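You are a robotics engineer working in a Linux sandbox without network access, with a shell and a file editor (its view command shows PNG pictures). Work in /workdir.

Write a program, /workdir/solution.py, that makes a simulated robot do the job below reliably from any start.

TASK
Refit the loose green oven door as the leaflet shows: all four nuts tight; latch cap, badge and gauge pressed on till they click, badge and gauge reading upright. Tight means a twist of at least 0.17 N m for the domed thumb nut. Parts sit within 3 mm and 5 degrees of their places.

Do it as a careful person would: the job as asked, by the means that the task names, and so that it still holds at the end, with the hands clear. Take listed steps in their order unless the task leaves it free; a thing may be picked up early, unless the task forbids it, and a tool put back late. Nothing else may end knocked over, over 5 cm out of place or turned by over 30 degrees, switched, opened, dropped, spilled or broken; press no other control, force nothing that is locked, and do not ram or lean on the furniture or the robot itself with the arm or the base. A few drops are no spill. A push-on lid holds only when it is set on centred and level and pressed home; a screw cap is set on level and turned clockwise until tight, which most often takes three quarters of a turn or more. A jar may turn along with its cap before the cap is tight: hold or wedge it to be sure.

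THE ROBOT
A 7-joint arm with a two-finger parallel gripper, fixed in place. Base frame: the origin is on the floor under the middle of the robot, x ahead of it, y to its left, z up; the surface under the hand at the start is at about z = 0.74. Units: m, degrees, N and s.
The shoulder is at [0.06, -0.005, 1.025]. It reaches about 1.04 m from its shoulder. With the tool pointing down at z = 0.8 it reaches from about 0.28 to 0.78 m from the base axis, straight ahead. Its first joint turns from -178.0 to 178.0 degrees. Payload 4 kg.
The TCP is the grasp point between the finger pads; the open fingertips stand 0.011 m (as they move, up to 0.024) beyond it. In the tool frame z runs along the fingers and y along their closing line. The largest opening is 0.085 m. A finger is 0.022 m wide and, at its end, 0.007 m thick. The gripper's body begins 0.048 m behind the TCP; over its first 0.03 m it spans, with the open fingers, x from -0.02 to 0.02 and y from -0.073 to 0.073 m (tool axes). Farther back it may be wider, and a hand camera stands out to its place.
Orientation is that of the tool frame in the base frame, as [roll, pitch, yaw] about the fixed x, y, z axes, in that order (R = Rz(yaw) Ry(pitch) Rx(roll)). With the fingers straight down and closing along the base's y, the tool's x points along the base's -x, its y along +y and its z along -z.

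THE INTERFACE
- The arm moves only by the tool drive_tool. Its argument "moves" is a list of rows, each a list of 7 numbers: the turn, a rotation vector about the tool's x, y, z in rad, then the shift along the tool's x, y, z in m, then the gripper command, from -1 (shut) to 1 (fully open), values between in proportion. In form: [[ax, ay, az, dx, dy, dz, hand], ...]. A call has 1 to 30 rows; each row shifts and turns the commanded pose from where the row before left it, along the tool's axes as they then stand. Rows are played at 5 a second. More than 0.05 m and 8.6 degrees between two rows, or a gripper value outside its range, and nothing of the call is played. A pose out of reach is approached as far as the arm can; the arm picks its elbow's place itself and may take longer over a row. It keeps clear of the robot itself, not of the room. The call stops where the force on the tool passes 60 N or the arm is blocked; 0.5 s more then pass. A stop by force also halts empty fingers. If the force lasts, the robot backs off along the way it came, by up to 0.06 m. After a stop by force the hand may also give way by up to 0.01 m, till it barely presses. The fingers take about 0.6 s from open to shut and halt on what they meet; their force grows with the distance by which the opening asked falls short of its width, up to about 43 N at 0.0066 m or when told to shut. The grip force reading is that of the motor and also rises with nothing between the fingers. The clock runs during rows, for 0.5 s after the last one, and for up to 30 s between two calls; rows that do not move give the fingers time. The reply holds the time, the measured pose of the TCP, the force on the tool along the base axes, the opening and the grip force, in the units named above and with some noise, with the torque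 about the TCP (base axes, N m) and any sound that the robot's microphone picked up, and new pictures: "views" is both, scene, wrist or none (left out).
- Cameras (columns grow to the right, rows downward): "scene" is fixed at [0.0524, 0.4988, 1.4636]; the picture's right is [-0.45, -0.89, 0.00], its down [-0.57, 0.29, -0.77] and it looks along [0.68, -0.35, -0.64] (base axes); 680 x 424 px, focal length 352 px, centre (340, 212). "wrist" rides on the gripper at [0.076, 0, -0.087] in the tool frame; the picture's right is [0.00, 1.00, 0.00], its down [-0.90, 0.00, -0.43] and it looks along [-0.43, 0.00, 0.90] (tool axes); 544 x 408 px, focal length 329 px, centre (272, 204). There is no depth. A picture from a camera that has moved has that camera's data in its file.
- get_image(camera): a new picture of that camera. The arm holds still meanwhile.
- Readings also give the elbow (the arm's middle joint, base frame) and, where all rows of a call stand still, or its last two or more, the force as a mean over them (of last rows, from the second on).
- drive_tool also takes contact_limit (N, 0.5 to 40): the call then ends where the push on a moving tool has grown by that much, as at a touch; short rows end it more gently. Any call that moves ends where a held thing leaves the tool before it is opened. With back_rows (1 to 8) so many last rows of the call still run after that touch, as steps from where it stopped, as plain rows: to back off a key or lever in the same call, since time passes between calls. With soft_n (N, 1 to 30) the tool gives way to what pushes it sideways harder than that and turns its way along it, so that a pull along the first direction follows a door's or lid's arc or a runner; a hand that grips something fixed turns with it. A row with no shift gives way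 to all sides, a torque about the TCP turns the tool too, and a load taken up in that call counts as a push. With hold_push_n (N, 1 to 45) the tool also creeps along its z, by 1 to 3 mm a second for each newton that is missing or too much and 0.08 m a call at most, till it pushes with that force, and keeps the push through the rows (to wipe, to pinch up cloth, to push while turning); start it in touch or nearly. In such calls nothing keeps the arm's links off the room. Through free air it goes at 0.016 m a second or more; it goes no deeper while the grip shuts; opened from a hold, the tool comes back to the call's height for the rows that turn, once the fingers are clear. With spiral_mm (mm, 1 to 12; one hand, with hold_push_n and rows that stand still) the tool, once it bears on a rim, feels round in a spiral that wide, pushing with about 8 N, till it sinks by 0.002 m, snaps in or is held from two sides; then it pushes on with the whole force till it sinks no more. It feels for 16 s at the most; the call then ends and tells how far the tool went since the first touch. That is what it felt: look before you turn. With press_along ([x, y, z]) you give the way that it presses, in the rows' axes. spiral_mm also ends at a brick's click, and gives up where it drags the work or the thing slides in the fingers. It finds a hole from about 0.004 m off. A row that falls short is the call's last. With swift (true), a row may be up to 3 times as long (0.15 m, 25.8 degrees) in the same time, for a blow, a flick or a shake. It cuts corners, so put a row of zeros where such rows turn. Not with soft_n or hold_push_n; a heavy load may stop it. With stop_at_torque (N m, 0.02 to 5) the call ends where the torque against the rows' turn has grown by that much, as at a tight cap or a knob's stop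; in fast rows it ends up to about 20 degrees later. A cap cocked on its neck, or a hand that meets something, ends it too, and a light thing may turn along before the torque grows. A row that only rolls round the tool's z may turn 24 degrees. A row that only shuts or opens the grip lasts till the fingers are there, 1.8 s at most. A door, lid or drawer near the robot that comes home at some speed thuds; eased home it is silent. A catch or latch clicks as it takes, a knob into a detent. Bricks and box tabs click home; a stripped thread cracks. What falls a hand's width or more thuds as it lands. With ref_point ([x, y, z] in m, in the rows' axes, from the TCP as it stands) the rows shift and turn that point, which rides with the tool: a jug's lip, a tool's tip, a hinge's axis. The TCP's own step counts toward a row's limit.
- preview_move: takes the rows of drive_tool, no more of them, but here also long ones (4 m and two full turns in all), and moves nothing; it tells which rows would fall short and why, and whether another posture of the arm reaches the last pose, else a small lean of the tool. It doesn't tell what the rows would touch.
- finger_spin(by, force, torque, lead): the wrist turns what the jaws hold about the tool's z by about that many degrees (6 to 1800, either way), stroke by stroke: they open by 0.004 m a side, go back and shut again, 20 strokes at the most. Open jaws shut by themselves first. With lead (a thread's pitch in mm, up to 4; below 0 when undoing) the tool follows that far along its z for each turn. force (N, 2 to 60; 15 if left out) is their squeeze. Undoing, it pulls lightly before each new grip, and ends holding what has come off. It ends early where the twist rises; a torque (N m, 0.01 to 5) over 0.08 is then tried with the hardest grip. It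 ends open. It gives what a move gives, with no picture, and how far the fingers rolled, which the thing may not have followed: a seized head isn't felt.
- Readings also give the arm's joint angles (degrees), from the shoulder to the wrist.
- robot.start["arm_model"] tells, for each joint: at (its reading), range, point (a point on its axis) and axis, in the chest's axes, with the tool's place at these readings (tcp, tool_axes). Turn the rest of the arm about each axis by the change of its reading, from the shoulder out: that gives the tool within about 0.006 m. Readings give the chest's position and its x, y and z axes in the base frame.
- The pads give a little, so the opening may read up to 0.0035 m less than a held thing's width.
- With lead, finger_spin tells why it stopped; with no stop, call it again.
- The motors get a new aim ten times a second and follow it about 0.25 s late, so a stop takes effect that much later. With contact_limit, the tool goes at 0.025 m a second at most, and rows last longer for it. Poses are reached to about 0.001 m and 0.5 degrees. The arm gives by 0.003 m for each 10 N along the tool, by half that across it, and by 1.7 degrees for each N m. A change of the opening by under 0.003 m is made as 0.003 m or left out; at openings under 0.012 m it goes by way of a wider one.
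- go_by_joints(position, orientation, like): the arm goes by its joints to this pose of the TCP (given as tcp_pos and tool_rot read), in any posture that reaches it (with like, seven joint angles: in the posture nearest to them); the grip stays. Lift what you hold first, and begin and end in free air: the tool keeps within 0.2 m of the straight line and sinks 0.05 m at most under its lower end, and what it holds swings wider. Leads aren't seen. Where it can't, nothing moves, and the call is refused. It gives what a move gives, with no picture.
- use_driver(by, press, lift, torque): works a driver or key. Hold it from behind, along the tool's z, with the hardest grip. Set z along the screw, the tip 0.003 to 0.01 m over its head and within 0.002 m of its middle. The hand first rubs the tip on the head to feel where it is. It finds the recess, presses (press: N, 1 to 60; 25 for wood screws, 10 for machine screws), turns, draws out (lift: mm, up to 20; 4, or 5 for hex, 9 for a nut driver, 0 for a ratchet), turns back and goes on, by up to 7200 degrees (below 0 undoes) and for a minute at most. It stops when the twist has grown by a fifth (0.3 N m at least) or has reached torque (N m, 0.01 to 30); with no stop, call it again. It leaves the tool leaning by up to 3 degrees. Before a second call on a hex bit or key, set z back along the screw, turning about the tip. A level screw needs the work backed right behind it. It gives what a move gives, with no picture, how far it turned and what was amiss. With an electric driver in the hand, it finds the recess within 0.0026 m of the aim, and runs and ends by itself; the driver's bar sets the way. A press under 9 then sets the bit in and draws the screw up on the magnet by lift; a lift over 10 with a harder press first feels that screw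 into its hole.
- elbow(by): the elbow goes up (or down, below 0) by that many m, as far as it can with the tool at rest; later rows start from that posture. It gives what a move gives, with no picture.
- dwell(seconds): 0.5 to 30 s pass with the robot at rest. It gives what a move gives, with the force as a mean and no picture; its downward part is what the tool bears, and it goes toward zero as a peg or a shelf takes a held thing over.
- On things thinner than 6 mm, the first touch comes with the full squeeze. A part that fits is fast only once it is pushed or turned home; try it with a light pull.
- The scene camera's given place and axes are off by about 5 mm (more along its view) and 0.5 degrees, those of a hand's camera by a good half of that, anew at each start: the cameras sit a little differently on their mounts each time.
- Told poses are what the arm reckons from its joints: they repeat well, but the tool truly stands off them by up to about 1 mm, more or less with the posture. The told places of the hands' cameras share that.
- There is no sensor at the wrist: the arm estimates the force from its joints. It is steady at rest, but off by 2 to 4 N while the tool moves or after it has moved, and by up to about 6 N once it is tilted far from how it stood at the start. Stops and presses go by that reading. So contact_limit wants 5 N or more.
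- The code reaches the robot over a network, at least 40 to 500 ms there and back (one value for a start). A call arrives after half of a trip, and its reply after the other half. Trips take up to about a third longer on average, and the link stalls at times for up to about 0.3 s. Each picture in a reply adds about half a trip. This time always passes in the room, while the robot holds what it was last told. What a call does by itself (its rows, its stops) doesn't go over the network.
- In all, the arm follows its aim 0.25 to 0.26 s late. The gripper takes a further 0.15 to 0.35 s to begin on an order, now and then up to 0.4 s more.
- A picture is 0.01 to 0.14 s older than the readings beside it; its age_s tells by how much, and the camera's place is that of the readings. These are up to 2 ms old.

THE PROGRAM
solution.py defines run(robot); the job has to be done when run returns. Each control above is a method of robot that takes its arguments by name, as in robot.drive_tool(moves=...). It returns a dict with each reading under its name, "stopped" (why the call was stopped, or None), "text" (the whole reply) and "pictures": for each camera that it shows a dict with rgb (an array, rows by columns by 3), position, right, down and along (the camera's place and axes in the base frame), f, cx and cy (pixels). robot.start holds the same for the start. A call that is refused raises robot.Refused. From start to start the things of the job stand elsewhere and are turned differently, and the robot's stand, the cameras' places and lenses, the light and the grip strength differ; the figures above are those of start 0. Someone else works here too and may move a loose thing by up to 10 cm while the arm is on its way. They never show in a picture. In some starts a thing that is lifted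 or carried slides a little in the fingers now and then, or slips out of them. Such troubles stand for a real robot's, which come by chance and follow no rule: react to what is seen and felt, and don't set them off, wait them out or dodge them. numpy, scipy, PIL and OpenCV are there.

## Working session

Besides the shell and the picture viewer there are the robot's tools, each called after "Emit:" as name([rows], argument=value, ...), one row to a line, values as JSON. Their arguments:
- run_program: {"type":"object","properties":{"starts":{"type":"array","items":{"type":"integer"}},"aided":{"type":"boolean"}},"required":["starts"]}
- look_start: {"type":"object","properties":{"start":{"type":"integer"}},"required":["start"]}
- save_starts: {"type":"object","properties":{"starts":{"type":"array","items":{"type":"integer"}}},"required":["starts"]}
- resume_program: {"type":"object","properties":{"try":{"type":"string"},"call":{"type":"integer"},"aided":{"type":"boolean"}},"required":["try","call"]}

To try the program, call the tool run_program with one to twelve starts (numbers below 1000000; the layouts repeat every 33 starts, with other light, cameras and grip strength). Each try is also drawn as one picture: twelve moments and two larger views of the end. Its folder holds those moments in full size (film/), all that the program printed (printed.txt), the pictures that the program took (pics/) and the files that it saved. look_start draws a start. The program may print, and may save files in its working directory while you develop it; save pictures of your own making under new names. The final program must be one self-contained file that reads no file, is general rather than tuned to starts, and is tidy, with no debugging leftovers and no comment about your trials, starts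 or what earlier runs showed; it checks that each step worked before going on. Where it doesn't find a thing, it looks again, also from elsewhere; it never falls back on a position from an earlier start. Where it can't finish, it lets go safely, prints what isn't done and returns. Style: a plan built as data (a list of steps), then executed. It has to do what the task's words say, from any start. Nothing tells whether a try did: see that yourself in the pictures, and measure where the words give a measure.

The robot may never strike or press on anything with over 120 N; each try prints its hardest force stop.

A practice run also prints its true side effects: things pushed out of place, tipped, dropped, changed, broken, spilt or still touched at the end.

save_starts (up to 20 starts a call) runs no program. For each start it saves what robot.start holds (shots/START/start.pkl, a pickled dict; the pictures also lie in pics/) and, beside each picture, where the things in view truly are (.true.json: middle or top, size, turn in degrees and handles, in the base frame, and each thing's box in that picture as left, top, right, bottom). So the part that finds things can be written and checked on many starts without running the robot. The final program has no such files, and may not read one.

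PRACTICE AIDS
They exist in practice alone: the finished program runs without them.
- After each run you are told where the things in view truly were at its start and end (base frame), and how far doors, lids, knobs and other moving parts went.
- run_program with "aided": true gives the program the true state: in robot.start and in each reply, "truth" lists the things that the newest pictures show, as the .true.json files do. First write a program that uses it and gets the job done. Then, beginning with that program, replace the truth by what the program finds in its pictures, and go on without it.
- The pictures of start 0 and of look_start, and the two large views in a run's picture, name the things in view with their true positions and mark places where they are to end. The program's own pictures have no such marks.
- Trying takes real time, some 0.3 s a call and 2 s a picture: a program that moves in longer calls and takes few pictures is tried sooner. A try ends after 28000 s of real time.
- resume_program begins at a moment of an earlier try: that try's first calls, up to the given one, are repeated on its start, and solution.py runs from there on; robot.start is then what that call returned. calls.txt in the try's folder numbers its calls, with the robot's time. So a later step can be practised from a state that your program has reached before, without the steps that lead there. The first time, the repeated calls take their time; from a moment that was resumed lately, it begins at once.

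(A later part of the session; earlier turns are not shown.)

Emit:
run_program(starts=[301,306,308,310,329,302,307,315,309,316,304,319], aided=true)

```text
start 301: the program ran to its end; ended at 1256 s after 254 calls; force stops 0; side effects: none; picture: runs/025_start301/film.png
truly, at the start (base frame, m): hinge strap middle [0.547, -0.277, 0.751], turned 14.0 degrees; hinge strap middle [0.689, -0.387, 0.751], turned -176.0 degrees; handle pillar middle [0.398, 0.054, 0.753], turned 56.0 degrees; handle pillar middle [0.478, 0.378, 0.753], turned -39.0 degrees; handle bar middle [0.536, 0.212, 0.745], turned -179.0 degrees; latch bush middle [0.528, 0.27, 0.744], turned -7.0 degrees; latch bar middle [0.7, 0.232, 0.757], turned 29.0 degrees; domed thumb nut middle [0.54, -0.386, 0.749], turned -107.0 degrees; domed thumb nut middle [0.398, -0.205, 0.749], turned -29.0 degrees; domed thumb nut middle [0.49, -0.402, 0.749], turned 173.0 degrees; domed thumb nut middle [0.39, -0.152, 0.749], turned 33.0 degrees; latch cap middle [0.652, 0.357, 0.747], turned -119.0 degrees; name badge middle [0.826, 0.364, 0.745], turned 118.0 degrees; heat gauge middle [0.471, 0.313, 0.749], turned -119.0 degrees; loose oven door middle [0.575, -0.03, 0.78], turned -90.0 degrees; model hotplate lid middle [0.48, -0.46, 0.746], turned -88.0 degrees
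truly, at the end (base frame, m): hinge strap middle [0.65, -0.184, 0.785], turned -90.0 degrees; hinge strap middle [0.5, -0.184, 0.785], turned -90.0 degrees; handle pillar middle [0.6, 0.041, 0.787], turned 44.0 degrees; handle bar middle [0.599, 0.092, 0.805], turned -90.0 degrees; latch bar middle [0.515, 0.118, 0.799], turned -90.0 degrees; domed thumb nut middle [0.65, -0.165, 0.795], turned -100.0 degrees; domed thumb nut middle [0.5, -0.165, 0.795], turned 173.0 degrees; domed thumb nut middle [0.6, 0.042, 0.82], turned -40.0 degrees; latch cap middle [0.515, 0.065, 0.798], turned 129.0 degrees; name badge middle [0.49, -0.055, 0.779], turned -90.0 degrees; heat gauge middle [0.645, -0.055, 0.783], turned -90.0 degrees; loose oven door middle [0.575, -0.03, 0.78], turned -90.0 degrees; leaflet middle [0.835, -0.05, 0.873], turned -88.0 degrees
The door is refitted.

start 306: the program ran to its end; ended at 1824 s after 490 calls; force stops 0; side effects: none; picture: runs/025_start306/film.png
truly, at the start (base frame, m): hinge strap middle [0.679, 0.226, 0.751], turned 52.0 degrees; hinge strap middle [0.754, 0.15, 0.751], turned 115.0 degrees; handle pillar middle [0.235, 0.5, 0.753], turned -12.0 degrees; handle pillar middle [0.327, 0.823, 0.753], turned -94.0 degrees; handle bar middle [0.423, 0.625, 0.745], turned 45.0 degrees; latch bush middle [0.259, 0.7, 0.744], turned -30.0 degrees; latch bar middle [0.231, 0.591, 0.757], turned 21.0 degrees; domed thumb nut middle [0.603, 0.106, 0.749], turned 131.0 degrees; domed thumb nut middle [0.444, 0.123, 0.749], turned 161.0 degrees; domed thumb nut middle [0.713, 0.09, 0.749], turned 165.0 degrees; domed thumb nut middle [0.536, 0.067, 0.749], turned -6.0 degrees; latch cap middle [0.23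, 0.319, 0.747], turned 16.0 degrees; name badge middle [0.107, 0.501, 0.745], turned 46.0 degrees; heat gauge middle [0.046, 0.541, 0.749], turned 96.0 degrees; loose oven door middle [0.463, 0.35, 0.78], turned -45.0 degrees; leaflet middle [0.655, 0.522, 0.873], turned -44.0 degrees
truly, at the end (base frame, m): hinge strap middle [0.626, 0.294, 0.785], turned -45.0 degrees; hinge strap middle [0.52, 0.189, 0.785], turned -45.0 degrees; handle pillar middle [0.36, 0.49, 0.787], turned -44.0 degrees; handle pillar middle [0.431, 0.419, 0.787], turned 164.0 degrees; handle bar middle [0.395, 0.455, 0.805], turned -46.0 degrees; latch bush middle [0.354, 0.376, 0.778], turned -49.0 degrees; latch bar middle [0.317, 0.413, 0.799], turned -45.0 degrees; domed thumb nut middle [0.36, 0.49, 0.82], turned 63.0 degrees; domed thumb nut middle [0.612, 0.308, 0.795], turned 97.0 degrees; domed thumb nut middle [0.43, 0.419, 0.82], turned 143.0 degrees; domed thumb nut middle [0.506, 0.202, 0.795], turned -66.0 degrees; latch cap middle [0.354, 0.375, 0.798], turned -83.0 degrees; name badge middle [0.411, 0.31, 0.779], turned 108.0 degrees; heat gauge middle [0.531, 0.382, 0.783], turned -45.0 degrees; loose oven door middle [0.464, 0.35, 0.78], turned -45.0 degrees; leaflet middle [0.655, 0.522, 0.873], turned -44.0 degrees
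outer nut on the handle: the arm was stopped on its way: stopped in row 4: the held thing left the tool; the commanded pose is now the measured one
inner nut on the handle: the arm was stopped on its way: stopped in row 9: the held thing left the tool; the commanded pose is now the measured one
heat gauge: the arm was stopped on its way: stopped in row 5: the held thing left the tool; the commanded pose is now the measured one
heat gauge: it does not go onto its pins
name badge: the arm was stopped on its way: stopped in row 5: the held thing left the tool; the commanded pose is now the measured one
name badge: it does not click
name badge: it does not click
name badge: it does not click
name badge: it does not click
name badge: it does not click
name badge: it does not click
name badge: it does not click
Stopped: gave up on the name badge
Not done: name badge

start 308: the program ran to its end; ended at 1284 s after 280 calls; force stops 0; side effects: none; picture: runs/025_start308/film.png
truly, at the start (base frame, m): hinge strap middle [0.636, 0.295, 0.751], turned 30.0 degrees; hinge strap middle [0.77, 0.271, 0.751], turned -140.0 degrees; handle pillar middle [0.298, 0.707, 0.753], turned -12.0 degrees; handle pillar middle [0.158, 0.543, 0.753], turned -36.0 degrees; handle bar middle [0.273, 0.62, 0.745], turned 44.0 degrees; latch bush middle [0.2, 0.674, 0.744], turned 30.0 degrees; latch bar middle [0.104, 0.611, 0.757], turned 26.0 degrees; domed thumb nut middle [0.25, 0.299, 0.749], turned 149.0 degrees; domed thumb nut middle [0.578, 0.158, 0.749], turned 143.0 degrees; domed thumb nut middle [0.53, 0.176, 0.749], turned -6.0 degrees; domed thumb nut middle [0.463, 0.133, 0.749], turned 21.0 degrees; latch cap middle [0.136, 0.441, 0.747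], turned 160.0 degrees; name badge middle [0.259, 0.821, 0.745], turned 68.0 degrees; heat gauge middle [0.008, 0.612, 0.749], turned 38.0 degrees; loose oven door middle [0.393, 0.421, 0.78], turned -45.0 degrees; leaflet middle [0.573, 0.607, 0.873], turned -43.0 degrees
truly, at the end (base frame, m): hinge strap middle [0.555, 0.365, 0.785], turned -46.0 degrees; hinge strap middle [0.448, 0.259, 0.785], turned -45.0 degrees; handle pillar middle [0.289, 0.559, 0.787], turned -9.0 degrees; handle pillar middle [0.36, 0.49, 0.787], turned -97.0 degrees; handle bar middle [0.325, 0.525, 0.805], turned -45.0 degrees; latch bush middle [0.283, 0.446, 0.778], turned 19.0 degrees; latch bar middle [0.246, 0.484, 0.799], turned -46.0 degrees; domed thumb nut middle [0.435, 0.272, 0.795], turned -158.0 degrees; domed thumb nut middle [0.541, 0.378, 0.795], turned -132.0 degrees; domed thumb nut middle [0.36, 0.489, 0.82], turned 31.0 degrees; domed thumb nut middle [0.289, 0.56, 0.82], turned -34.0 degrees; latch cap middle [0.283, 0.446, 0.798], turned 148.0 degrees; name badge middle [0.35, 0.343, 0.779], turned -45.0 degrees; heat gauge middle [0.46, 0.453, 0.783], turned -45.0 degrees; loose oven door middle [0.393, 0.421, 0.78], turned -45.0 degrees; leaflet middle [0.573, 0.607, 0.873], turned -43.0 degrees
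The door is refitted.

start 310: the program ran to its end; ended at 1620 s after 343 calls; force stops 0; side effects: none; picture: runs/025_start310/film.png
truly, at the start (base frame, m): hinge strap middle [0.697, 0.274, 0.751], turned 37.0 degrees; hinge strap middle [0.79, 0.249, 0.751], turned 44.0 degrees; handle pillar middle [0.275, 0.73, 0.753], turned -158.0 degrees; handle pillar middle [0.136, 0.644, 0.753], turned 19.0 degrees; handle bar middle [0.279, 0.603, 0.745], turned 43.0 degrees; latch bush middle [0.173, 0.485, 0.744], turned 70.0 degrees; latch bar middle [0.201, 0.668, 0.757], turned -48.0 degrees; domed thumb nut middle [0.608, -0.004, 0.749], turned -175.0 degrees; domed thumb nut middle [0.511, 0.058, 0.749], turned -125.0 degrees; domed thumb nut middle [0.382, 0.181, 0.749], turned -4.0 degrees; domed thumb nut middle [0.639, 0.057, 0.749], turned 12.0 degrees; latch cap middle [0.169, 0.549, 0.747], turned -54.0 degrees; name badge middle [0.343, 0.767, 0.745], turned 169.0 degrees; heat gauge middle [0.05, 0.535, 0.749], turned -22.0 degrees
truly, at the end (base frame, m): hinge strap middle [0.484, 0.224, 0.785], turned -45.0 degrees; hinge strap middle [0.59, 0.33, 0.785], turned -46.0 degrees; handle pillar middle [0.395, 0.453, 0.787], turned -18.0 degrees; handle bar middle [0.359, 0.489, 0.805], turned -45.0 degrees; latch bar middle [0.281, 0.448, 0.799], turned -45.0 degrees; domed thumb nut middle [0.325, 0.525, 0.82], turned -39.0 degrees; domed thumb nut middle [0.395, 0.454, 0.82], turned 166.0 degrees; domed thumb nut middle [0.577, 0.343, 0.795], turned -90.0 degrees; domed thumb nut middle [0.471, 0.237, 0.795], turned 46.0 degrees; latch cap middle [0.319, 0.41, 0.798], turned -160.0 degrees; name badge middle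 [0.386, 0.308, 0.779], turned -45.0 degrees; heat gauge middle [0.496, 0.417, 0.783], turned -45.0 degrees; loose oven door middle [0.428, 0.385, 0.78], turned -45.0 degrees; leaflet middle [0.61, 0.578, 0.873], turned -46.0 degrees
outer pillar: the arm was stopped on its way: stopped in row 4: the held thing left the tool; the commanded pose is now the measured one
name badge: the arm was stopped on its way: stopped in row 5: the held thing left the tool; the commanded pose is now the measured one
name badge: the arm falls short of a pose
name badge: the arm was stopped on its way: stopped in row 6: the held thing left the tool; the commanded pose is now the measured one
name badge: the arm was stopped on its way: stopped in row 4: the held thing left the tool; the commanded pose is now the measured one
The door is refitted.

start 329: the program ran to its end; ended at 1403 s after 281 calls; force stops 0; side effects: none; picture: runs/025_start329/film.png
truly, at the start (base frame, m): hinge strap middle [0.554, 0.362, 0.751], turned 47.0 degrees; hinge strap middle [0.697, 0.435, 0.751], turned -8.0 degrees; handle pillar middle [0.242, 0.299, 0.753], turned 66.0 degrees; handle pillar middle [0.046, 0.617, 0.753], turned -75.0 degrees; handle bar middle [0.183, 0.698, 0.745], turned -152.0 degrees; latch bush middle [0.058, 0.674, 0.744], turned 84.0 degrees; latch bar middle [0.113, 0.475, 0.757], turned 136.0 degrees; domed thumb nut middle [0.284, 0.273, 0.749], turned 30.0 degrees; domed thumb nut middle [0.517, 0.227, 0.749], turned -59.0 degrees; domed thumb nut middle [0.354, 0.21, 0.749], turned 155.0 degrees; domed thumb nut middle [0.59, 0.313, 0.749], turned -145.0 degrees; latch cap middle [-0.02, 0.733, 0.747], turned -178.0 degrees; name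 badge middle [0.109, 0.813, 0.745], turned -4.0 degrees; heat gauge middle [-0.068, 0.617, 0.749], turned 80.0 degrees; model hotplate lid middle [0.559, 0.12, 0.746], turned -43.0 degrees; model hotplate lid middle [0.608, 0.17, 0.746], turned -42.0 degrees
truly, at the end (base frame, m): hinge strap middle [0.378, 0.329, 0.785], turned -45.0 degrees; hinge strap middle [0.484, 0.435, 0.785], turned -45.0 degrees; handle pillar middle [0.29, 0.561, 0.787], turned -97.0 degrees; handle bar middle [0.253, 0.595, 0.805], turned -45.0 degrees; latch bar middle [0.175, 0.554, 0.799], turned -45.0 degrees; domed thumb nut middle [0.289, 0.56, 0.82], turned 85.0 degrees; domed thumb nut middle [0.365, 0.343, 0.795], turned 38.0 degrees; domed thumb nut middle [0.219, 0.631, 0.82], turned 96.0 degrees; domed thumb nut middle [0.471, 0.449, 0.795], turned 131.0 degrees; latch cap middle [0.213, 0.516, 0.798], turned -174.0 degrees; name badge middle [0.28, 0.414, 0.779], turned -45.0 degrees; heat gauge middle [0.389, 0.523, 0.783], turned -45.0 degrees; loose oven door middle [0.322, 0.491, 0.78], turned -45.0 degrees; leaflet middle [0.495, 0.69, 0.873], turned -44.0 degrees
The door is refitted.

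start 302: the program ran to its end; ended at 1335 s after 265 calls; force stops 0; side effects: none; picture: runs/025_start302/film.png
truly, at the start (base frame, m): hinge strap middle [0.71, 0.226, 0.751], turned 53.0 degrees; hinge strap middle [0.53, 0.126, 0.751], turned 49.0 degrees; handle pillar middle [0.213, 0.721, 0.753], turned -151.0 degrees; handle pillar middle [0.16, 0.719, 0.753], turned -128.0 degrees; handle bar middle [0.235, 0.553, 0.745], turned 55.0 degrees; latch bush middle [0.143, 0.429, 0.744], turned -102.0 degrees; latch bar middle [0.236, 0.643, 0.757], turned 53.0 degrees; domed thumb nut middle [0.647, 0.131, 0.749], turned 28.0 degrees; domed thumb nut middle [0.837, 0.248, 0.749], turned -165.0 degrees; domed thumb nut middle [0.587, 0.069, 0.749], turned 43.0 degrees; domed thumb nut middle [0.326, 0.222, 0.749], turned 64.0 degrees; latch cap middle [0.122, 0.568, 0.747], turned 165.0 degrees; name badge middle [0.284, 0.784, 0.745], turned 138.0 degrees; heat gauge middle [0.065, 0.467, 0.749], turned 47.0 degrees; loose oven door middle [0.428, 0.385, 0.78], turned -45.0 degrees; leaflet middle [0.563, 0.621, 0.873], turned -45.0 degrees
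truly, at the end (base frame, m): hinge strap middle [0.588, 0.329, 0.785], turned -46.0 degrees; hinge strap middle [0.483, 0.225, 0.785], turned -45.0 degrees; handle pillar middle [0.324, 0.525, 0.787], turned -133.0 degrees; handle pillar middle [0.395, 0.454, 0.787], turned -160.0 degrees; handle bar middle [0.36, 0.489, 0.805], turned -45.0 degrees; latch bush middle [0.318, 0.41, 0.778], turned -87.0 degrees; latch bar middle [0.281, 0.447, 0.799], turned -45.0 degrees; domed thumb nut middle [0.576, 0.343, 0.795], turned 133.0 degrees; domed thumb nut middle [0.395, 0.454, 0.82], turned -179.0 degrees; domed thumb nut middle [0.47, 0.237, 0.795], turned 109.0 degrees; domed thumb nut middle [0.324, 0.525, 0.82], turned 153.0 degrees; latch cap middle [0.318, 0.41, 0.798], turned -136.0 degrees; name badge middle [0.386, 0.308, 0.779], turned -45.0 degrees; heat gauge middle [0.495, 0.417, 0.783], turned -46.0 degrees; loose oven door middle [0.428, 0.386, 0.78], turned -45.0 degrees; leaflet middle [0.563, 0.621, 0.873], turned -45.0 degrees
The door is refitted.

start 307: the program ran to its end; ended at 1307 s after 273 calls; force stops 0; side effects: none; picture: runs/025_start307/film.png
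truly, at the start (base frame, m): hinge strap middle [0.472, -0.39, 0.751], turned 150.0 degrees; hinge strap middle [0.681, -0.399, 0.751], turned 65.0 degrees; handle pillar middle [0.375, 0.162, 0.753], turned -85.0 degrees; handle pillar middle [0.424, 0.206, 0.753], turned -140.0 degrees; handle bar middle [0.652, 0.284, 0.745], turned 79.0 degrees; latch bush middle [0.263, 0.141, 0.744], turned 1.0 degrees; latch bar middle [0.552, 0.258, 0.757], turned 25.0 degrees; domed thumb nut middle [0.256, -0.322, 0.749], turned -180.0 degrees; domed thumb nut middle [0.456, -0.304, 0.749], turned -95.0 degrees; domed thumb nut middle [0.23, -0.13, 0.749], turned 3.0 degrees; domed thumb nut middle [0.324, -0.411, 0.749], turned 7.0 degrees; latch cap middle [0.328, 0.264, 0.747], turned 155.0 degrees; name badge middle [0.55, 0.179, 0.745], turned 177.0 degrees; heat gauge middle [0.558, 0.335, 0.749], turned -87.0 degrees; leaflet middle [0.695, -0.091, 0.873], turned -91.0 degrees; loose oven door middle [0.425, -0.08, 0.78], turned -90.0 degrees
truly, at the end (base frame, m): hinge strap middle [0.501, -0.234, 0.785], turned -90.0 degrees; hinge strap middle [0.35, -0.234, 0.785], turned -90.0 degrees; handle pillar middle [0.45, -0.009, 0.787], turned -162.0 degrees; handle bar middle [0.449, 0.042, 0.805], turned -90.0 degrees; latch bar middle [0.365, 0.069, 0.799], turned -90.0 degrees; domed thumb nut middle [0.35, -0.215, 0.795], turned 80.0 degrees; domed thumb nut middle [0.45, -0.008, 0.82], turned -87.0 degrees; domed thumb nut middle [0.5, -0.215, 0.795], turned -51.0 degrees; latch cap middle [0.365, 0.015, 0.798], turned -157.0 degrees; name badge middle [0.34, -0.105, 0.779], turned -90.0 degrees; heat gauge middle [0.495, -0.105, 0.783], turned -90.0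 degrees; loose oven door middle [0.425, -0.08, 0.78], turned -90.0 degrees; leaflet middle [0.695, -0.091, 0.873], turned -91.0 degrees
The door is refitted.

start 315: the program ran to its end; ended at 1513 s after 349 calls; force stops 0; side effects: none; picture: runs/025_start315/film.png
truly, at the start (base frame, m): hinge strap middle [0.675, 0.224, 0.751], turned 38.0 degrees; hinge strap middle [0.848, 0.306, 0.751], turned 156.0 degrees; handle pillar middle [0.23, 0.448, 0.753], turned -96.0 degrees; handle pillar middle [0.172, 0.388, 0.753], turned -56.0 degrees; handle bar middle [0.312, 0.538, 0.745], turned -136.0 degrees; latch bush middle [0.177, 0.52, 0.744], turned 133.0 degrees; latch bar middle [0.361, 0.685, 0.757], turned 31.0 degrees; domed thumb nut middle [0.631, 0.099, 0.749], turned 120.0 degrees; domed thumb nut middle [0.774, 0.176, 0.749], turned -127.0 degrees; domed thumb nut middle [0.529, 0.017, 0.749], turned 154.0 degrees; domed thumb nut middle [0.664, 0.022, 0.749], turned 140.0 degrees; latch cap middle [0.109, 0.478, 0.747], turned -164.0 degrees; name badge middle [0.236, 0.658, 0.745], turned 123.0 degrees; heat gauge middle [0.141, 0.629, 0.749], turned -119.0 degrees; model hotplate lid middle [0.7, -0.021, 0.746], turned -43.0 degrees
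truly, at the end (base frame, m): hinge strap middle [0.519, 0.188, 0.785], turned -45.0 degrees; hinge strap middle [0.625, 0.294, 0.785], turned -45.0 degrees; handle pillar middle [0.359, 0.489, 0.787], turned -22.0 degrees; handle pillar middle [0.431, 0.419, 0.787], turned -83.0 degrees; handle bar middle [0.394, 0.454, 0.805], turned -45.0 degrees; latch bush middle [0.354, 0.375, 0.778], turned 110.0 degrees; latch bar middle [0.316, 0.412, 0.799], turned -45.0 degrees; domed thumb nut middle [0.43, 0.419, 0.82], turned -125.0 degrees; domed thumb nut middle [0.505, 0.202, 0.795], turned 16.0 degrees; domed thumb nut middle [0.359, 0.489, 0.82], turned 114.0 degrees; domed thumb nut middle [0.612, 0.308, 0.795], turned 159.0 degrees; latch cap middle [0.354, 0.375, 0.798], turned -112.0 degrees; name badge middle [0.421, 0.272, 0.779], turned -45.0 degrees; heat gauge middle [0.53, 0.382, 0.783], turned -45.0 degrees; loose oven door middle [0.463, 0.35, 0.78], turned -45.0 degrees; leaflet middle [0.62, 0.561, 0.873], turned -46.0 degrees
name badge: it does not go onto its pins
name badge: it does not go onto its pins
The door is refitted.

start 309: the program ran to its end; ended at 1254 s after 273 calls; force stops 0; side effects: none; picture: runs/025_start309/film.png
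truly, at the start (base frame, m): hinge strap middle [0.51, -0.313, 0.751], turned 5.0 degrees; hinge strap middle [0.698, -0.382, 0.751], turned 18.0 degrees; handle pillar middle [0.755, 0.305, 0.753], turned 52.0 degrees; handle pillar middle [0.391, 0.198, 0.753], turned 33.0 degrees; handle bar middle [0.674, 0.194, 0.745], turned 12.0 degrees; latch bush middle [0.41, 0.146, 0.744], turned 56.0 degrees; latch bar middle [0.526, 0.273, 0.757], turned -41.0 degrees; domed thumb nut middle [0.378, -0.312, 0.749], turned -109.0 degrees; domed thumb nut middle [0.579, -0.415, 0.749], turned 114.0 degrees; domed thumb nut middle [0.309, -0.275, 0.749], turned -82.0 degrees; domed thumb nut middle [0.315, -0.379, 0.749], turned 115.0 degrees; latch cap middle [0.307, -0.065, 0.747], turned -37.0 degrees; name badge middle [0.38, 0.344, 0.745], turned -168.0 degrees; heat gauge middle [0.298, 0.112, 0.749], turned 165.0 degrees; loose oven door middle [0.475, -0.08, 0.78], turned -90.0 degrees; model hotplate lid middle [0.45, -0.51, 0.746], turned -87.0 degrees
truly, at the end (base frame, m): hinge strap middle [0.4, -0.233, 0.785], turned -90.0 degrees; hinge strap middle [0.551, -0.233, 0.785], turned -88.0 degrees; handle pillar middle [0.5, 0.092, 0.787], turned 59.0 degrees; handle pillar middle [0.501, -0.008, 0.787], turned 1.0 degrees; handle bar middle [0.499, 0.041, 0.805], turned -90.0 degrees; latch bar middle [0.416, 0.067, 0.799], turned -90.0 degrees; domed thumb nut middle [0.55, -0.215, 0.795], turned 66.0 degrees; domed thumb nut middle [0.4, -0.215, 0.795], turned 66.0 degrees; domed thumb nut middle [0.5, 0.092, 0.82], turned -51.0 degrees; domed thumb nut middle [0.5, -0.008, 0.82], turned 71.0 degrees; latch cap middle [0.415, 0.015, 0.798], turned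 -101.0 degrees; name badge middle [0.39, -0.105, 0.779], turned -90.0 degrees; heat gauge middle [0.545, -0.105, 0.783], turned -90.0 degrees; loose oven door middle [0.475, -0.08, 0.78], turned -90.0 degrees; leaflet middle [0.749, -0.073, 0.873], turned -90.0 degrees
The door is refitted.

start 316: the program ran to its end; ended at 1351 s after 305 calls; force stops 0; side effects: none; picture: runs/025_start316/film.png
truly, at the start (base frame, m): hinge strap middle [0.54, -0.166, 0.751], turned -1.0 degrees; hinge strap middle [0.503, -0.252, 0.751], turned -28.0 degrees; handle pillar middle [0.54, 0.386, 0.753], turned -163.0 degrees; handle pillar middle [0.403, 0.359, 0.753], turned 9.0 degrees; handle bar middle [0.649, 0.315, 0.745], turned -11.0 degrees; latch bush middle [0.292, 0.296, 0.744], turned 173.0 degrees; latch bar middle [0.473, 0.387, 0.757], turned 89.0 degrees; domed thumb nut middle [0.39, -0.16, 0.749], turned -105.0 degrees; domed thumb nut middle [0.296, -0.264, 0.749], turned -30.0 degrees; domed thumb nut middle [0.32, -0.207, 0.749], turned 21.0 degrees; domed thumb nut middle [0.293, 0.013, 0.749], turned 131.0 degrees; latch cap middle [0.341, 0.31, 0.747], turned 75.0 degrees; name badge middle [0.665, 0.433, 0.745], turned 77.0 degrees; heat gauge middle [0.386, 0.416, 0.749], turned 53.0 degrees; loose oven door middle [0.475, 0.07, 0.78], turned -90.0 degrees; leaflet middle [0.731, -0.043, 0.873], turned -91.0 degrees
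truly, at the end (base frame, m): hinge strap middle [0.399, -0.083, 0.785], turned -92.0 degrees; hinge strap middle [0.55, -0.084, 0.785], turned -90.0 degrees; handle pillar middle [0.5, 0.242, 0.787], turned 180.0 degrees; handle pillar middle [0.501, 0.142, 0.787], turned -49.0 degrees; handle bar middle [0.5, 0.191, 0.805], turned -90.0 degrees; latch bar middle [0.415, 0.218, 0.799], turned -90.0 degrees; domed thumb nut middle [0.4, -0.065, 0.795], turned -105.0 degrees; domed thumb nut middle [0.5, 0.242, 0.82], turned -49.0 degrees; domed thumb nut middle [0.5, 0.142, 0.82], turned -28.0 degrees; domed thumb nut middle [0.55, -0.065, 0.795], turned 10.0 degrees; latch cap middle [0.415, 0.165, 0.798], turned 55.0 degrees; name badge middle [0.39, 0.045, 0.779], turned -90.0 degrees; heat gauge middle [0.545, 0.045, 0.783], turned -90.0 degrees; loose oven door middle [0.475, 0.07, 0.78], turned -90.0 degrees; leaflet middle [0.731, -0.043, 0.873], turned -91.0 degrees
latch bush: the arm was stopped on its way: stopped in row 6: the held thing left the tool; the commanded pose is now the measured one
The door is refitted.

start 304: the program ran to its end; ended at 1470 s after 328 calls; force stops 0; side effects: none; picture: runs/025_start304/film.png
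truly, at the start (base frame, m): hinge strap middle [0.484, -0.267, 0.751], turned 3.0 degrees; hinge strap middle [0.448, -0.4, 0.751], turned 5.0 degrees; handle pillar middle [0.345, 0.266, 0.753], turned -15.0 degrees; handle pillar middle [0.285, 0.252, 0.753], turned 146.0 degrees; handle bar middle [0.398, 0.311, 0.745], turned -99.0 degrees; latch bush middle [0.276, 0.201, 0.744], turned 100.0 degrees; latch bar middle [0.498, 0.233, 0.757], turned 38.0 degrees; domed thumb nut middle [0.302, -0.272, 0.749], turned -153.0 degrees; domed thumb nut middle [0.343, -0.379, 0.749], turned -70.0 degrees; domed thumb nut middle [0.305, -0.323, 0.749], turned 150.0 degrees; domed thumb nut middle [0.593, -0.382, 0.749], turned 73.0 degrees; latch cap middle [0.254, -0.047, 0.747], turned 161.0 degrees; name badge middle [0.698, 0.305, 0.745], turned -20.0 degrees; heat gauge middle [0.245, 0.114, 0.749], turned -159.0 degrees; loose oven door middle [0.425, -0.03, 0.78], turned -90.0 degrees; leaflet middle [0.685, 0.003, 0.873], turned -91.0 degrees
truly, at the end (base frame, m): hinge strap middle [0.5, -0.184, 0.785], turned -90.0 degrees; hinge strap middle [0.351, -0.184, 0.785], turned -90.0 degrees; handle pillar middle [0.451, 0.042, 0.787], turned 33.0 degrees; handle bar middle [0.45, 0.092, 0.805], turned -90.0 degrees; latch bar middle [0.366, 0.118, 0.799], turned -90.0 degrees; domed thumb nut middle [0.35, -0.165, 0.795], turned -177.0 degrees; domed thumb nut middle [0.5, -0.165, 0.795], turned -130.0 degrees; domed thumb nut middle [0.45, 0.042, 0.82], turned 108.0 degrees; domed thumb nut middle [0.45, 0.142, 0.82], turned 15.0 degrees; latch cap middle [0.365, 0.065, 0.798], turned -96.0 degrees; name badge middle [0.34, -0.055, 0.779], turned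 -90.0 degrees; heat gauge middle [0.495, -0.055, 0.783], turned -90.0 degrees; loose oven door middle [0.425, -0.03, 0.78], turned -90.0 degrees; leaflet middle [0.685, 0.003, 0.873], turned -91.0 degrees
inner pillar: the arm was stopped on its way: stopped in row 6: the held thing left the tool; the commanded pose is now the measured one
outer nut on the handle: the arm was stopped on its way: stopped in row 5: the held thing left the tool; the commanded pose is now the measured one
heat gauge: the arm was stopped on its way: stopped in row 4: the held thing left the tool; the commanded pose is now the measured one
The door is refitted.

start 319: the program ran to its end; ended at 1239 s after 258 calls; force stops 0; side effects: none; picture: runs/025_start319/film.png
truly, at the start (base frame, m): hinge strap middle [0.604, -0.235, 0.751], turned 0.0 degrees; hinge strap middle [0.586, -0.295, 0.751], turned 177.0 degrees; handle pillar middle [0.259, 0.148, 0.753], turned 157.0 degrees; handle pillar middle [0.314, 0.38, 0.753], turned -148.0 degrees; handle bar middle [0.473, 0.275, 0.745], turned -2.0 degrees; latch bush middle [0.438, 0.451, 0.744], turned -106.0 degrees; latch bar middle [0.541, 0.365, 0.757], turned -128.0 degrees; domed thumb nut middle [0.258, -0.03, 0.749], turned -15.0 degrees; domed thumb nut middle [0.393, -0.256, 0.749], turned -156.0 degrees; domed thumb nut middle [0.496, -0.245, 0.749], turned 175.0 degrees; domed thumb nut middle [0.321, -0.35, 0.749], turned -136.0 degrees; latch cap middle [0.673, 0.402, 0.747], turned 147.0 degrees; name badge middle [0.307, 0.285, 0.745], turned -131.0 degrees; heat gauge middle [0.438, 0.375, 0.749], turned 169.0 degrees; loose oven door middle [0.425, 0.02, 0.78], turned -90.0 degrees
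truly, at the end (base frame, m): hinge strap middle [0.35, -0.133, 0.785], turned -90.0 degrees; hinge strap middle [0.5, -0.133, 0.785], turned -90.0 degrees; handle pillar middle [0.45, 0.093, 0.787], turned 165.0 degrees; handle bar middle [0.45, 0.141, 0.805], turned -90.0 degrees; latch bar middle [0.365, 0.168, 0.799], turned -90.0 degrees; domed thumb nut middle [0.45, 0.092, 0.82], turned 75.0 degrees; domed thumb nut middle [0.35, -0.115, 0.795], turned -110.0 degrees; domed thumb nut middle [0.5, -0.115, 0.795], turned 140.0 degrees; domed thumb nut middle [0.45, 0.192, 0.82], turned -152.0 degrees; latch cap middle [0.365, 0.115, 0.798], turned -143.0 degrees; name badge middle [0.34, -0.005, 0.779], turned -90.0 degrees; heat gauge middle [0.495, -0.005, 0.783], turned -91.0 degrees; loose oven door middle [0.425, 0.02, 0.78], turned -90.0 degrees; leaflet middle [0.701, 0.021, 0.873], turned -90.0 degrees
The door is refitted.
```

```bash
cd /workdir/dev; cat show.sh; grep -n "^==\|^!!\|^real" ../runs/025_start306/log.txt | tail -22; awk '/^== 13/{f=1} f' ../runs/025_start306/log.txt | cut -c1-210 | head -120
```

```text
#!/bin/bash
# show.sh RUN from to
sed -e "s/{.contact_limit.: \([0-9]*\)}/CL\1/; s/stopped in row \([0-9]*\): the force on the tool changed.*/TOUCH/; s/{'views': 'wrist'}/V/; s/; the commanded pose is now the measured one//; s/(the readings are from after the stop)//; s/'hold_push_n'/P/; s/{'by': 1800.*1.0}//; s/\[//g; s/\]//g; s/'//g; s/, / /g" /workdir/runs/$1/log.txt | awk -v a=$2 -v b=$3 '/^  #/{n=substr($1,2)+0} n>=a&&n<=b' | awk '/fit recognise/{if(!r)printf "     rec"; r=1; printf " %s",$3; next} {if(r)print ""; r=0; print}' | cut -c1-${4:-170}
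196:== 7 outer pillar real 2316
217:== 8 inner pillar real 2379
258:== 9 handle bar real 2544
298:== 10 outer nut on the handle real 2761
320:!! outer nut on the handle: the arm was stopped on its way: stopped in row 4: the held thing left the tool; the commanded pose is now the measured one
376:== 11 inner nut on the handle real 4305
398:!! inner nut on the handle: the arm was stopped on its way: stopped in row 9: the held thing left the tool; the commanded pose is now the measured one
454:== 12 heat gauge real 5608
465:!! heat gauge: the arm was stopped on its way: stopped in row 5: the held thing left the tool; the commanded pose is now the measured one
535:!! heat gauge: it does not go onto its pins
604:== 13 name badge real 6584
615:!! name badge: the arm was stopped on its way: stopped in row 5: the held thing left the tool; the commanded pose is now the measured one
696:!! name badge: it does not click
711:!! name badge: it does not click
726:!! name badge: it does not click
741:!! name badge: it does not click
756:!! name badge: it does not click
771:!! name badge: it does not click
786:!! name badge: it does not click
787:!! Stopped: gave up on the name badge
793:!! Not done: name badge
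794:real 8281
== 13 name badge real 6584
  #342 1533s ['travel'] 13{'views': 'wrist'} uvz [-358.1, -145.2, 126.9] F [-1, -1, 0] w 85.3 J [78, 37, -10, 90, 7, 54, -44]  
     fit recognise 0.66 [-1.1, 0.0, -0.0] [-0.0, -0.0, 0.2]
     print 0.78 turn -0.0
  #343 1535s ['travel'] 5{'views': 'wrist'} uvz [-358.3, -146.3, 66.6] F [-1, -2, 0] w 85.3 J [79, 42, -8, 93, 8, 46, -46]  
     fit recognise 0.66 [1.1, 0.1, -0.0] [-0.0, -0.0, 0.0]
     print 0.76 turn -0.0
  #344 1537s ['grasp'] 4 uvz [-358.5, -145.7, 66.5] F [-1, -2, -1] w 46.4 J [79, 42, -8, 93, 8, 46, -46]  
  #345 1540s ['grasp'] 8{'contact_limit': 10} uvz [-358.5, -145.3, 27.3] F [-1, -1, 1] w 46.4 J [80, 46, -8, 94, 9, 40, -46]  
  #346 1541s ['shut_on'] 1 uvz [-358.5, -145.3, 27.2] F [-1, -1, 1] w 28.1 J [80, 46, -8, 94, 9, 40, -46]  
  #347 1543s ['travel'] 18{'views': 'wrist'} uvz [-302.4, -136.6, 124.2] F [-1, -2, 0] w 0.0 J [74, 34, -6, 96, 4, 50, -50] stopped in row 5: the held thing left the tool; the commanded pose is now the measured
!! name badge: the arm was stopped on its way: stopped in row 5: the held thing left the tool; the commanded pose is now the measured one
  #348 1544s ['let_go'] 1 uvz [-302.6, -136.8, 124.2] F [-1, -2, 0] w 12.8 J [74, 34, -6, 95, 4, 50, -50]  
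  #349 1546s ['let_go'] 5 uvz [-302.6, -137.3, 164.5] F [-2, 0, 0] w 12.8 J [74, 31, -7, 93, 4, 57, -49]  
  #350 1548s ['travel'] 5{'views': 'wrist'} uvz [-296.4, -124.6, 232.0] F [-1, -1, -1] w 85.3 J [86, 23, 1, 93, 14, 59, -74]  
  #351 1550s ['travel'] 10{'views': 'wrist'} uvz [-309.9, -126.1, 231.5] F [0, -1, 0] w 85.3 J [65, 20, -18, 99, 9, 48, -8]  
  #352 1553s ['travel'] 10{'views': 'wrist'} uvz [-315.1, -136.7, 231.9] F [0, -1, 0] w 85.3 J [46, 28, -38, 92, 6, 58, 56]  
  #353 1559s ['travel'] elbow{'by': 0.2} uvz [-315.3, -136.8, 231.9] F [0, -2, -1] w 85.3 J [54, 26, -27, 92, -1, 57, 62]  {'out of reach, approached as far as the arm can': 'row 1'}
  #354 1564s ['travel'] 25{'views': 'wrist'} uvz [-341.3, -138.8, 93.6] F [-2, -1, 0] w 85.3 J [89, 38, 17, 97, -25, 46, -93]  
  #355 1568s ['travel'] 13{'views': 'wrist'} uvz [-358.6, -123.6, 93.0] F [-2, -1, 1] w 85.3 J [80, 45, 0, 80, -6, 62, -33]  
  #356 1571s ['travel'] 13{'views': 'wrist'} uvz [-376.0, -137.6, 94.0] F [-2, 0, 0] w 85.3 J [80, 46, -14, 79, 16, 63, 25]  
  #357 1574s ['travel'] 13{'views': 'wrist'} uvz [-364.8, -158.3, 93.4] F [-1, 0, 1] w 85.3 J [70, 42, -32, 96, 38, 50, 83]  
     fit recognise 0.38 [-0.2, 0.1, 0.0] [-0.0, 0.0, 0.0]
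     fit recognise 0.38 [0.2, -0.1, 0.0] [0.0, -0.0, 0.0]
     fit recognise 0.24 [-0.2, 4.1, -0.0] [0.0, 0.0, 0.3]
     fit recognise 0.23 [0.2, -4.4, -0.0] [-0.0, 0.0, 0.8]
     fit recognise 0.58 [-0.2, 0.1, -0.0] [0.0, 0.0, 0.0]
     fit recognise 0.58 [0.2, -0.1, -0.0] [-0.0, -0.0, 0.0]
  #358 1577s ['travel'] elbow{'by': 0.2} uvz [-365.5, -157.2, 93.5] F [-1, 0, 1] w 85.3 J [82, 38, -12, 96, 21, 45, 97]  {'out of reach, approached as far as the arm can': 'row 1'}
  #359 1583s ['travel'] 28 uvz [-333.2, -111.0, 67.4] F [-2, -1, 2] w 85.3 J [81, 50, 22, 83, -38, 66, -40]  
  #360 1584s ['grasp'] 4 uvz [-334.2, -111.7, 67.5] F [-2, -2, 2] w 46.4 J [82, 50, 22, 83, -38, 66, -40]  
  #361 1587s ['grasp'] 8{'contact_limit': 10} uvz [-333.7, -111.7, 27.1] F [-1, -1, 0] w 46.4 J [81, 53, 20, 84, -39, 62, -38]  
  #362 1589s ['shut_on'] 1 uvz [-333.8, -111.7, 27.4] F [-1, -1, 0] w 28.1 J [81, 53, 20, 84, -39, 62, -38]  
  #363 1595s ['travel'] 24 uvz [-337.7, -156.4, 92.5] F [-1, 0, 0] w 28.1 J [1, 113, -59, 137, 33, -41, 92]  
  #364 1596s ['put_down'] 5{'contact_limit': 6} uvz [-337.7, -157.2, 82.3] F [-2, 0, 2] w 28.1 J [0, 114, -58, 136, 35, -39, 92]  
  #365 1598s ['let_go'] 1 uvz [-337.8, -157.3, 82.3] F [-2, 1, -1] w 41.3 J [0, 114, -58, 136, 35, -39, 92]  
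  #366 1599s ['let_go'] 4 uvz [-320.9, -166.8, 102.2] F [-1, 0, 0] w 41.3 J [-2, 111, -58, 140, 34, -40, 91]  
  #367 1602s ['travel'] elbow{'by': 0.2} uvz [-320.7, -166.6, 101.7] F [1, 2, 2] w 41.3 J [28, 83, -23, 141, 59, -82, 48]  
  #368 1608s ['travel'] 23{'views': 'wrist'} uvz [-347.7, -138.4, 93.9] F [-2, -1, 1] w 84.8 J [80, 38, 2, 96, -12, 44, -105]  
  #369 1611s ['travel'] 13{'views': 'wrist'} uvz [-364.8, -123.3, 94.3] F [-1, 0, 0] w 84.8 J [71, 47, -17, 79, 8, 62, -43]  
  #370 1614s ['travel'] 13{'views': 'wrist'} uvz [-382.2, -138.4, 93.4] F [0, 0, -2] w 84.8 J [72, 50, -31, 78, 30, 67, 15]  
  #371 1616s ['travel'] elbow{'by': 0.2} uvz [-382.2, -138.4, 93.8] F [-1, 0, -2] w 84.8 J [80, 47, -15, 79, 17, 64, 24]  {'out of reach, approached as far as the arm can': 'row 1'}
  #372 1619s ['travel'] 13{'views': 'wrist'} uvz [-370.9, -157.3, 94.3] F [-1, -2, -1] w 84.8 J [71, 42, -32, 95, 38, 51, 84]  
     fit recognise 0.35 [-0.2, 0.3, -0.0] [-0.0, -0.0, -0.0]
     fit recognise 0.35 [0.3, -0.3, -0.0] [0.0, 0.0, -0.0]
     fit recognise 0.20 [2.4, -2.2, 0.0] [0.0, 0.0, -0.2]
     fit recognise 0.21 [-0.5, 0.7, -0.0] [0.0, 0.0, -0.9]
     fit recognise 0.30 [-2.6, 0.3, -0.0] [-0.0, -0.0, 0.0]
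     fit recognise 0.30 [2.6, -0.3, -0.0] [0.0, 0.0, 0.1]
     print 0.19 turn 0.0
     print 0.21 turn 0.0
     print 0.19 turn 0.0
     print 0.18 turn 0.0
  #373 1621s ['travel'] elbow{'by': 0.2} uvz [-371.0, -157.2, 94.5] F [-2, -1, 0] w 84.8 J [82, 39, -13, 96, 22, 45, 97]  {'out of reach, approached as far as the arm can': 'row 1'}
  #374 1625s ['travel'] 16{'views': 'wrist'} uvz [-364.8, -142.1, 124.8] F [-1, -1, 0] w 84.8 J [89, 38, 7, 89, -6, 54, 25]  
     fit recognise 0.35 [-0.9, 0.4, -0.0] [-0.0, -0.0, 0.1]
     print 0.25 turn 0.0
  #375 1628s ['travel'] 5{'views': 'wrist'} uvz [-365.7, -142.0, 65.6] F [-2, 0, 2] w 84.8 J [88, 43, 6, 92, -6, 46, 26]  
     fit recognise 0.35 [-0.9, 0.1, -0.0] [-0.0, -0.0, -0.4]
     print 0.20 turn 0.0
  #376 1629s ['grasp'] 4 uvz [-363.8, -143.1, 65.8] F [-2, -1, 2] w 45.6 J [88, 42, 6, 92, -6, 46, 25]  
  #377 1632s ['grasp'] 8{'contact_limit': 10} uvz [-363.8, -143.1, 25.2] F [-3, 0, 1] w 45.6 J [88, 46, 6, 93, -6, 41, 26]  
  #378 1633s ['shut_on'] 1 uvz [-363.8, -143.0, 25.5] F [-3, 0, 1] w 28.1 J [88, 46, 6, 93, -6, 41, 26]  
  #379 1639s ['travel'] 25{'views': 'wrist'} uvz [24.8, -84.9, 75.2] F [-1, 0, -1] w 28.1 J [66, 42, 44, 105, -38, 49, -47]  
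     fit check_grip 0.32 [-1.2, 0.2, -0.0] [-0.0, -0.0, -0.0]
     fit check_grip 0.33 [1.2, 0.2, -0.0] [-0.0, -0.0, -0.0]
     fit check_grip 0.27 [-0.3, 0.2, 0.0] [-0.0, 0.0, -0.0]
     fit check_grip 0.35 [-0.5, 0.2, 0.0] [-0.0, 0.0, -0.0]
     fit check_grip 0.24 [0.6, 0.2, -0.0] [-0.0, 0.0, -0.0]
     fit sight_door 0.43 [0.0, -0.4, 0.0] [-0.0, -0.0, -0.0]
  #380 1640s ['set_on'] 2 uvz [26.2, -85.2, 70.3] F [-1, 0, 1] w 28.1 J [65, 43, 44, 105, -39, 48, -47]  
  #381 1642s ['set_on'] 5{'contact_limit': 6} uvz [26.5, -85.2, 65.0] F [-1, -1, 1] w 28.1 J [64, 43, 43, 105, -39, 48, -46] stopped in row 5: the force on the tool changed by as much as was asked; the commande
  #382 1643s ['set_on'] 4{'hold_push_n': 10} uvz [26.5, -85.3, 64.8] F [-3, -3, 8] w 28.1 J [64, 43, 43, 105, -40, 48, -46]  
  #383 1660s ['set_on'] 3{'hold_push_n': 10, 'spiral_mm': 4} uvz [24.8, -83.7, 59.6] F [-3, 0, 9] w 28.1 J [64, 44, 42, 105, -39, 47, -49]  {'the tool went since the first touch': [-0.0002, 0.002, -0.0052]}
  #384 1662s ['press_home'] 5{'hold_push_n': 14} uvz [24.8, -83.7, 59.6] F [-3, 0, 13] w 28.1 J [64, 44, 42, 105, -39, 47, -49]  
  #385 1663s ['press_home'] 5{'hold_push_n': 22} uvz [25.0, -83.6, 59.5] F [-7, -2, 22] w 28.1 J [64, 44, 42, 105, -39, 47, -49]  
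  #386 1665s ['press_home'] 5{'hold_push_n': 30} uvz [25.1, -83.7, 59.2] F [-7, -3, 27] w 28.1 J [64, 44, 42, 105, -40, 47, -49]  
  #387 1667s ['ease_off'] 6 uvz [25.8, -83.5, 59.0] F [-3, 0, 13] w 28.1 J [64, 44, 42, 105, -39, 46, -49]  
  #388 1668s ['let_go'] 1 uvz [26.0, -83.7, 58.9] F [-1, -1, 2] w 41.3 J [64, 44, 42, 105, -39, 46, -49]  
  #389 1670s ['let_go'] 5 uvz [27.7, -84.7, 93.6] F [-1, -1, -1] w 41.3 J [65, 40, 44, 104, -36, 50, -52]  
  #390 1671s ['let_go'] 2 uvz [26.5, -84.0, 98.3] F [-1, -1, 1] w 41.3 J [66, 40, 45, 104, -35, 51, -52]  
  #391 1673s ['travel'] elbow{'by': 0.2} uvz [26.2, -83.8, 98.3] F [-2, -1, 2] w 41.3 J [50, 34, 19, 103, -15, 45, -70]  {'out of reach, approached as far as the arm can': 'row 1'}
  #392 1674s ['travel'] 3 uvz [24.7, -84.8, 83.1] F [-1, -1, 1] w 41.3 J [50, 36, 19, 103, -16, 44, -70]  
  #393 1675s ['press_home'] 1 uvz [24.8, -84.9, 83.3] F [-1, -1, 1] w 0.0 J [50, 36, 19, 103, -16, 44, -70]  
  #394 1677s ['press_home'] 6{'contact_limit': 6} uvz [25.0, -85.7, 70.9] F [-2, -2, 1] w 0.0 J [49, 38, 18, 104, -17, 42, -69] stopped in row 6: the force on the tool changed by as much as was asked; the comma
  #395 1679s ['press_home'] 6{'hold_push_n': 30} uvz [25.0, -85.5, 70.3] F [-9, -9, 30] w 0.0 J [48, 38, 18, 104, -17, 41, -68]  
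  #396 1681s ['press_home'] 6{'hold_push_n': 38} uvz [25.1, -85.5, 70.2] F [-11, -9, 37] w 0.0 J [48, 37, 17, 104, -17, 41, -68]  
  #397 1683s ['press_home'] 6{'hold_push_n': 45} uvz [25.2, -85.4, 70.1] F [-13, -12, 46] w 0.0 J [48, 38, 17, 104, -17, 41, -68]  
  #398 1684s ['press_home'] 3 uvz [25.2, -85.4, 70.1] F [-13, -12, 46] w 0.0 J [48, 38, 17, 104, -17, 41, -68]  
  #399 1685s ['press_home'] 3 uvz [25.2, -85.4, 70.0] F [-13, -11, 47] w 0.0 J [48, 37, 17, 104, -18, 41, -68]  
  #400 1686s ['press_home'] 3 uvz [25.2, -85.4, 70.0] F [-13, -12, 49] w 0.0 J [48, 37, 17, 104, -18, 41, -68]  
  #401 1688s ['press_home'] 3 uvz [25.3, -85.4, 70.0] F [-14, -12, 51] w 0.0 J [48, 37, 17, 104, -18, 41, -68]  
!! name badge: it does not click
  #402 1690s ['ease_off'] 6 uvz [25.0, -85.4, 70.3] F [-7, -7, 23] w 0.0 J [49, 37, 18, 104, -17, 41, -68]  
  #403 1691s ['let_go'] 1 uvz [25.5, -84.7, 70.8] F [-2, -2, 2] w 12.8 J [48, 37, 18, 104, -17, 41, -68]  
  #404 1693s ['let_go'] 4 uvz [24.0, -84.8, 99.1] F [-1, -1, 1] w 12.8 J [50, 35, 19, 102, -16, 46, -71]  
  #405 1694s ['let_go'] 2 uvz [25.8, -84.7, 111.6] F [-1, -1, 0] w 12.8 J [50, 33, 20, 102, -15, 47, -70]  
  #406 1695s ['travel'] 3 uvz [25.2, -85.2, 82.4] F [1, -1, 0] w 12.8 J [50, 36, 19, 104, -16, 43, -70]  
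  #407 1696s ['press_home'] 1 uvz [25.3, -85.3, 82.7] F [1, -1, 0] w 0.0 J [50, 36, 19, 104, -16, 43, -70]  
  #408 1698s ['press_home'] 6{'contact_limit': 6} uvz [25.1, -85.5, 71.4] F [0, -2, 2] w 0.0 J [49, 37, 18, 104, -17, 41, -69] stopped in row 6: the force on the tool changed by as much as was asked; the comman
  #409 1700s ['press_home'] 6{'hold_push_n': 30} uvz [25.3, -86.0, 69.9] F [-6, -8, 30] w 0.0 J [48, 37, 17, 104, -17, 41, -68]  
  #410 1702s ['press_home'] 6{'hold_push_n': 38} uvz [25.4, -85.9, 69.8] F [-8, -9, 38] w 0.0 J [48, 38, 17, 104, -17, 41, -68]  
  #411 1704s ['press_home'] 6{'hold_push_n': 45} uvz [25.5, -85.9, 69.7] F [-10, -11, 46] w 0.0 J [48, 38, 17, 104, -17, 41, -68]  
  #412 1705s ['press_home'] 3 uvz [25.5, -85.8, 69.6] F [-10, -12, 48] w 0.0 J [48, 38, 17, 104, -17, 41, -68]  
  #413 1706s ['press_home'] 3 uvz [25.5, -85.8, 69.7] F [-10, -12, 48] w 0.0 J [48, 38, 17, 104, -17, 41, -68]  
  #414 1707s ['press_home'] 3 uvz [25.5, -85.8, 69.6] F [-10, -12, 50] w 0.0 J [47, 38, 17, 104, -17, 41, -68]  
  #415 1708s ['press_home'] 3 uvz [25.6, -85.7, 69.6] F [-11, -13, 52] w 0.0 J [47, 38, 17, 104, -17, 41, -68]  
!! name badge: it does not click
  #416 1710s ['ease_off'] 6 uvz [25.3, -85.6, 69.9] F [-4, -7, 23] w 0.0 J [48, 38, 18, 104, -17, 41, -68]  
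  #417 1712s ['let_go'] 1 uvz [25.8, -86.1, 71.4] F [-1, -2, 0] w 12.8 J [48, 37, 18, 104, -17, 41, -68]  
  #418 1714s ['let_go'] 4 uvz [24.6, -84.7, 99.5] F [-1, -2, -3] w 12.8 J [50, 34, 19, 103, -15, 45, -70]  
  #419 1715s ['let_go'] 2 uvz [26.1, -86.4, 111.5] F [-1, 0, -1] w 12.8 J [50, 33, 19, 102, -15, 47, -70]  
  #420 1716s ['travel'] 3 uvz [24.1, -84.9, 82.3] F [-2, -2, 1] w 12.8 J [49, 36, 18, 103, -16, 43, -70]  
  #421 1717s ['press_home'] 1 uvz [24.3, -85.1, 83.4] F [-2, -2, 0] w 0.0 J [49, 36, 18, 103, -16, 43, -70]  
  #422 1719s ['press_home'] 6{'contact_limit': 6} uvz [25.1, -85.5, 71.1] F [-1, 0, 0] w 0.0 J [49, 37, 18, 104, -16, 42, -69] stopped in row 6: the force on the tool changed by as much as was asked; the comman
  #423 1721s ['press_home'] 6{'hold_push_n': 30} uvz [25.2, -85.2, 67.5] F [-8, -6, 31] w 0.0 J [48, 38, 18, 104, -17, 40, -69]  
  #424 1723s ['press_home'] 6{'hold_push_n': 38} uvz [25.2, -85.2, 67.5] F [-10, -7, 38] w 0.0 J [48, 38, 18, 104, -17, 40, -69]  
  #425 1725s ['press_home'] 6{'hold_push_n': 45} uvz [25.2, -85.2, 67.4] F [-12, -8, 46] w 0.0 J [48, 38, 18, 104, -17, 40, -69]  
  #426 1726s ['press_home'] 3 uvz [25.2, -85.2, 67.4] F [-12, -9, 48] w 0.0 J [48, 38, 18, 104, -17, 40, -69]  
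  #427 1727s ['press_home'] 3 uvz [25.2, -85.2, 67.4] F [-12, -9, 48] w 0.0 J [48, 38, 18, 104, -17, 40, -69]  
```

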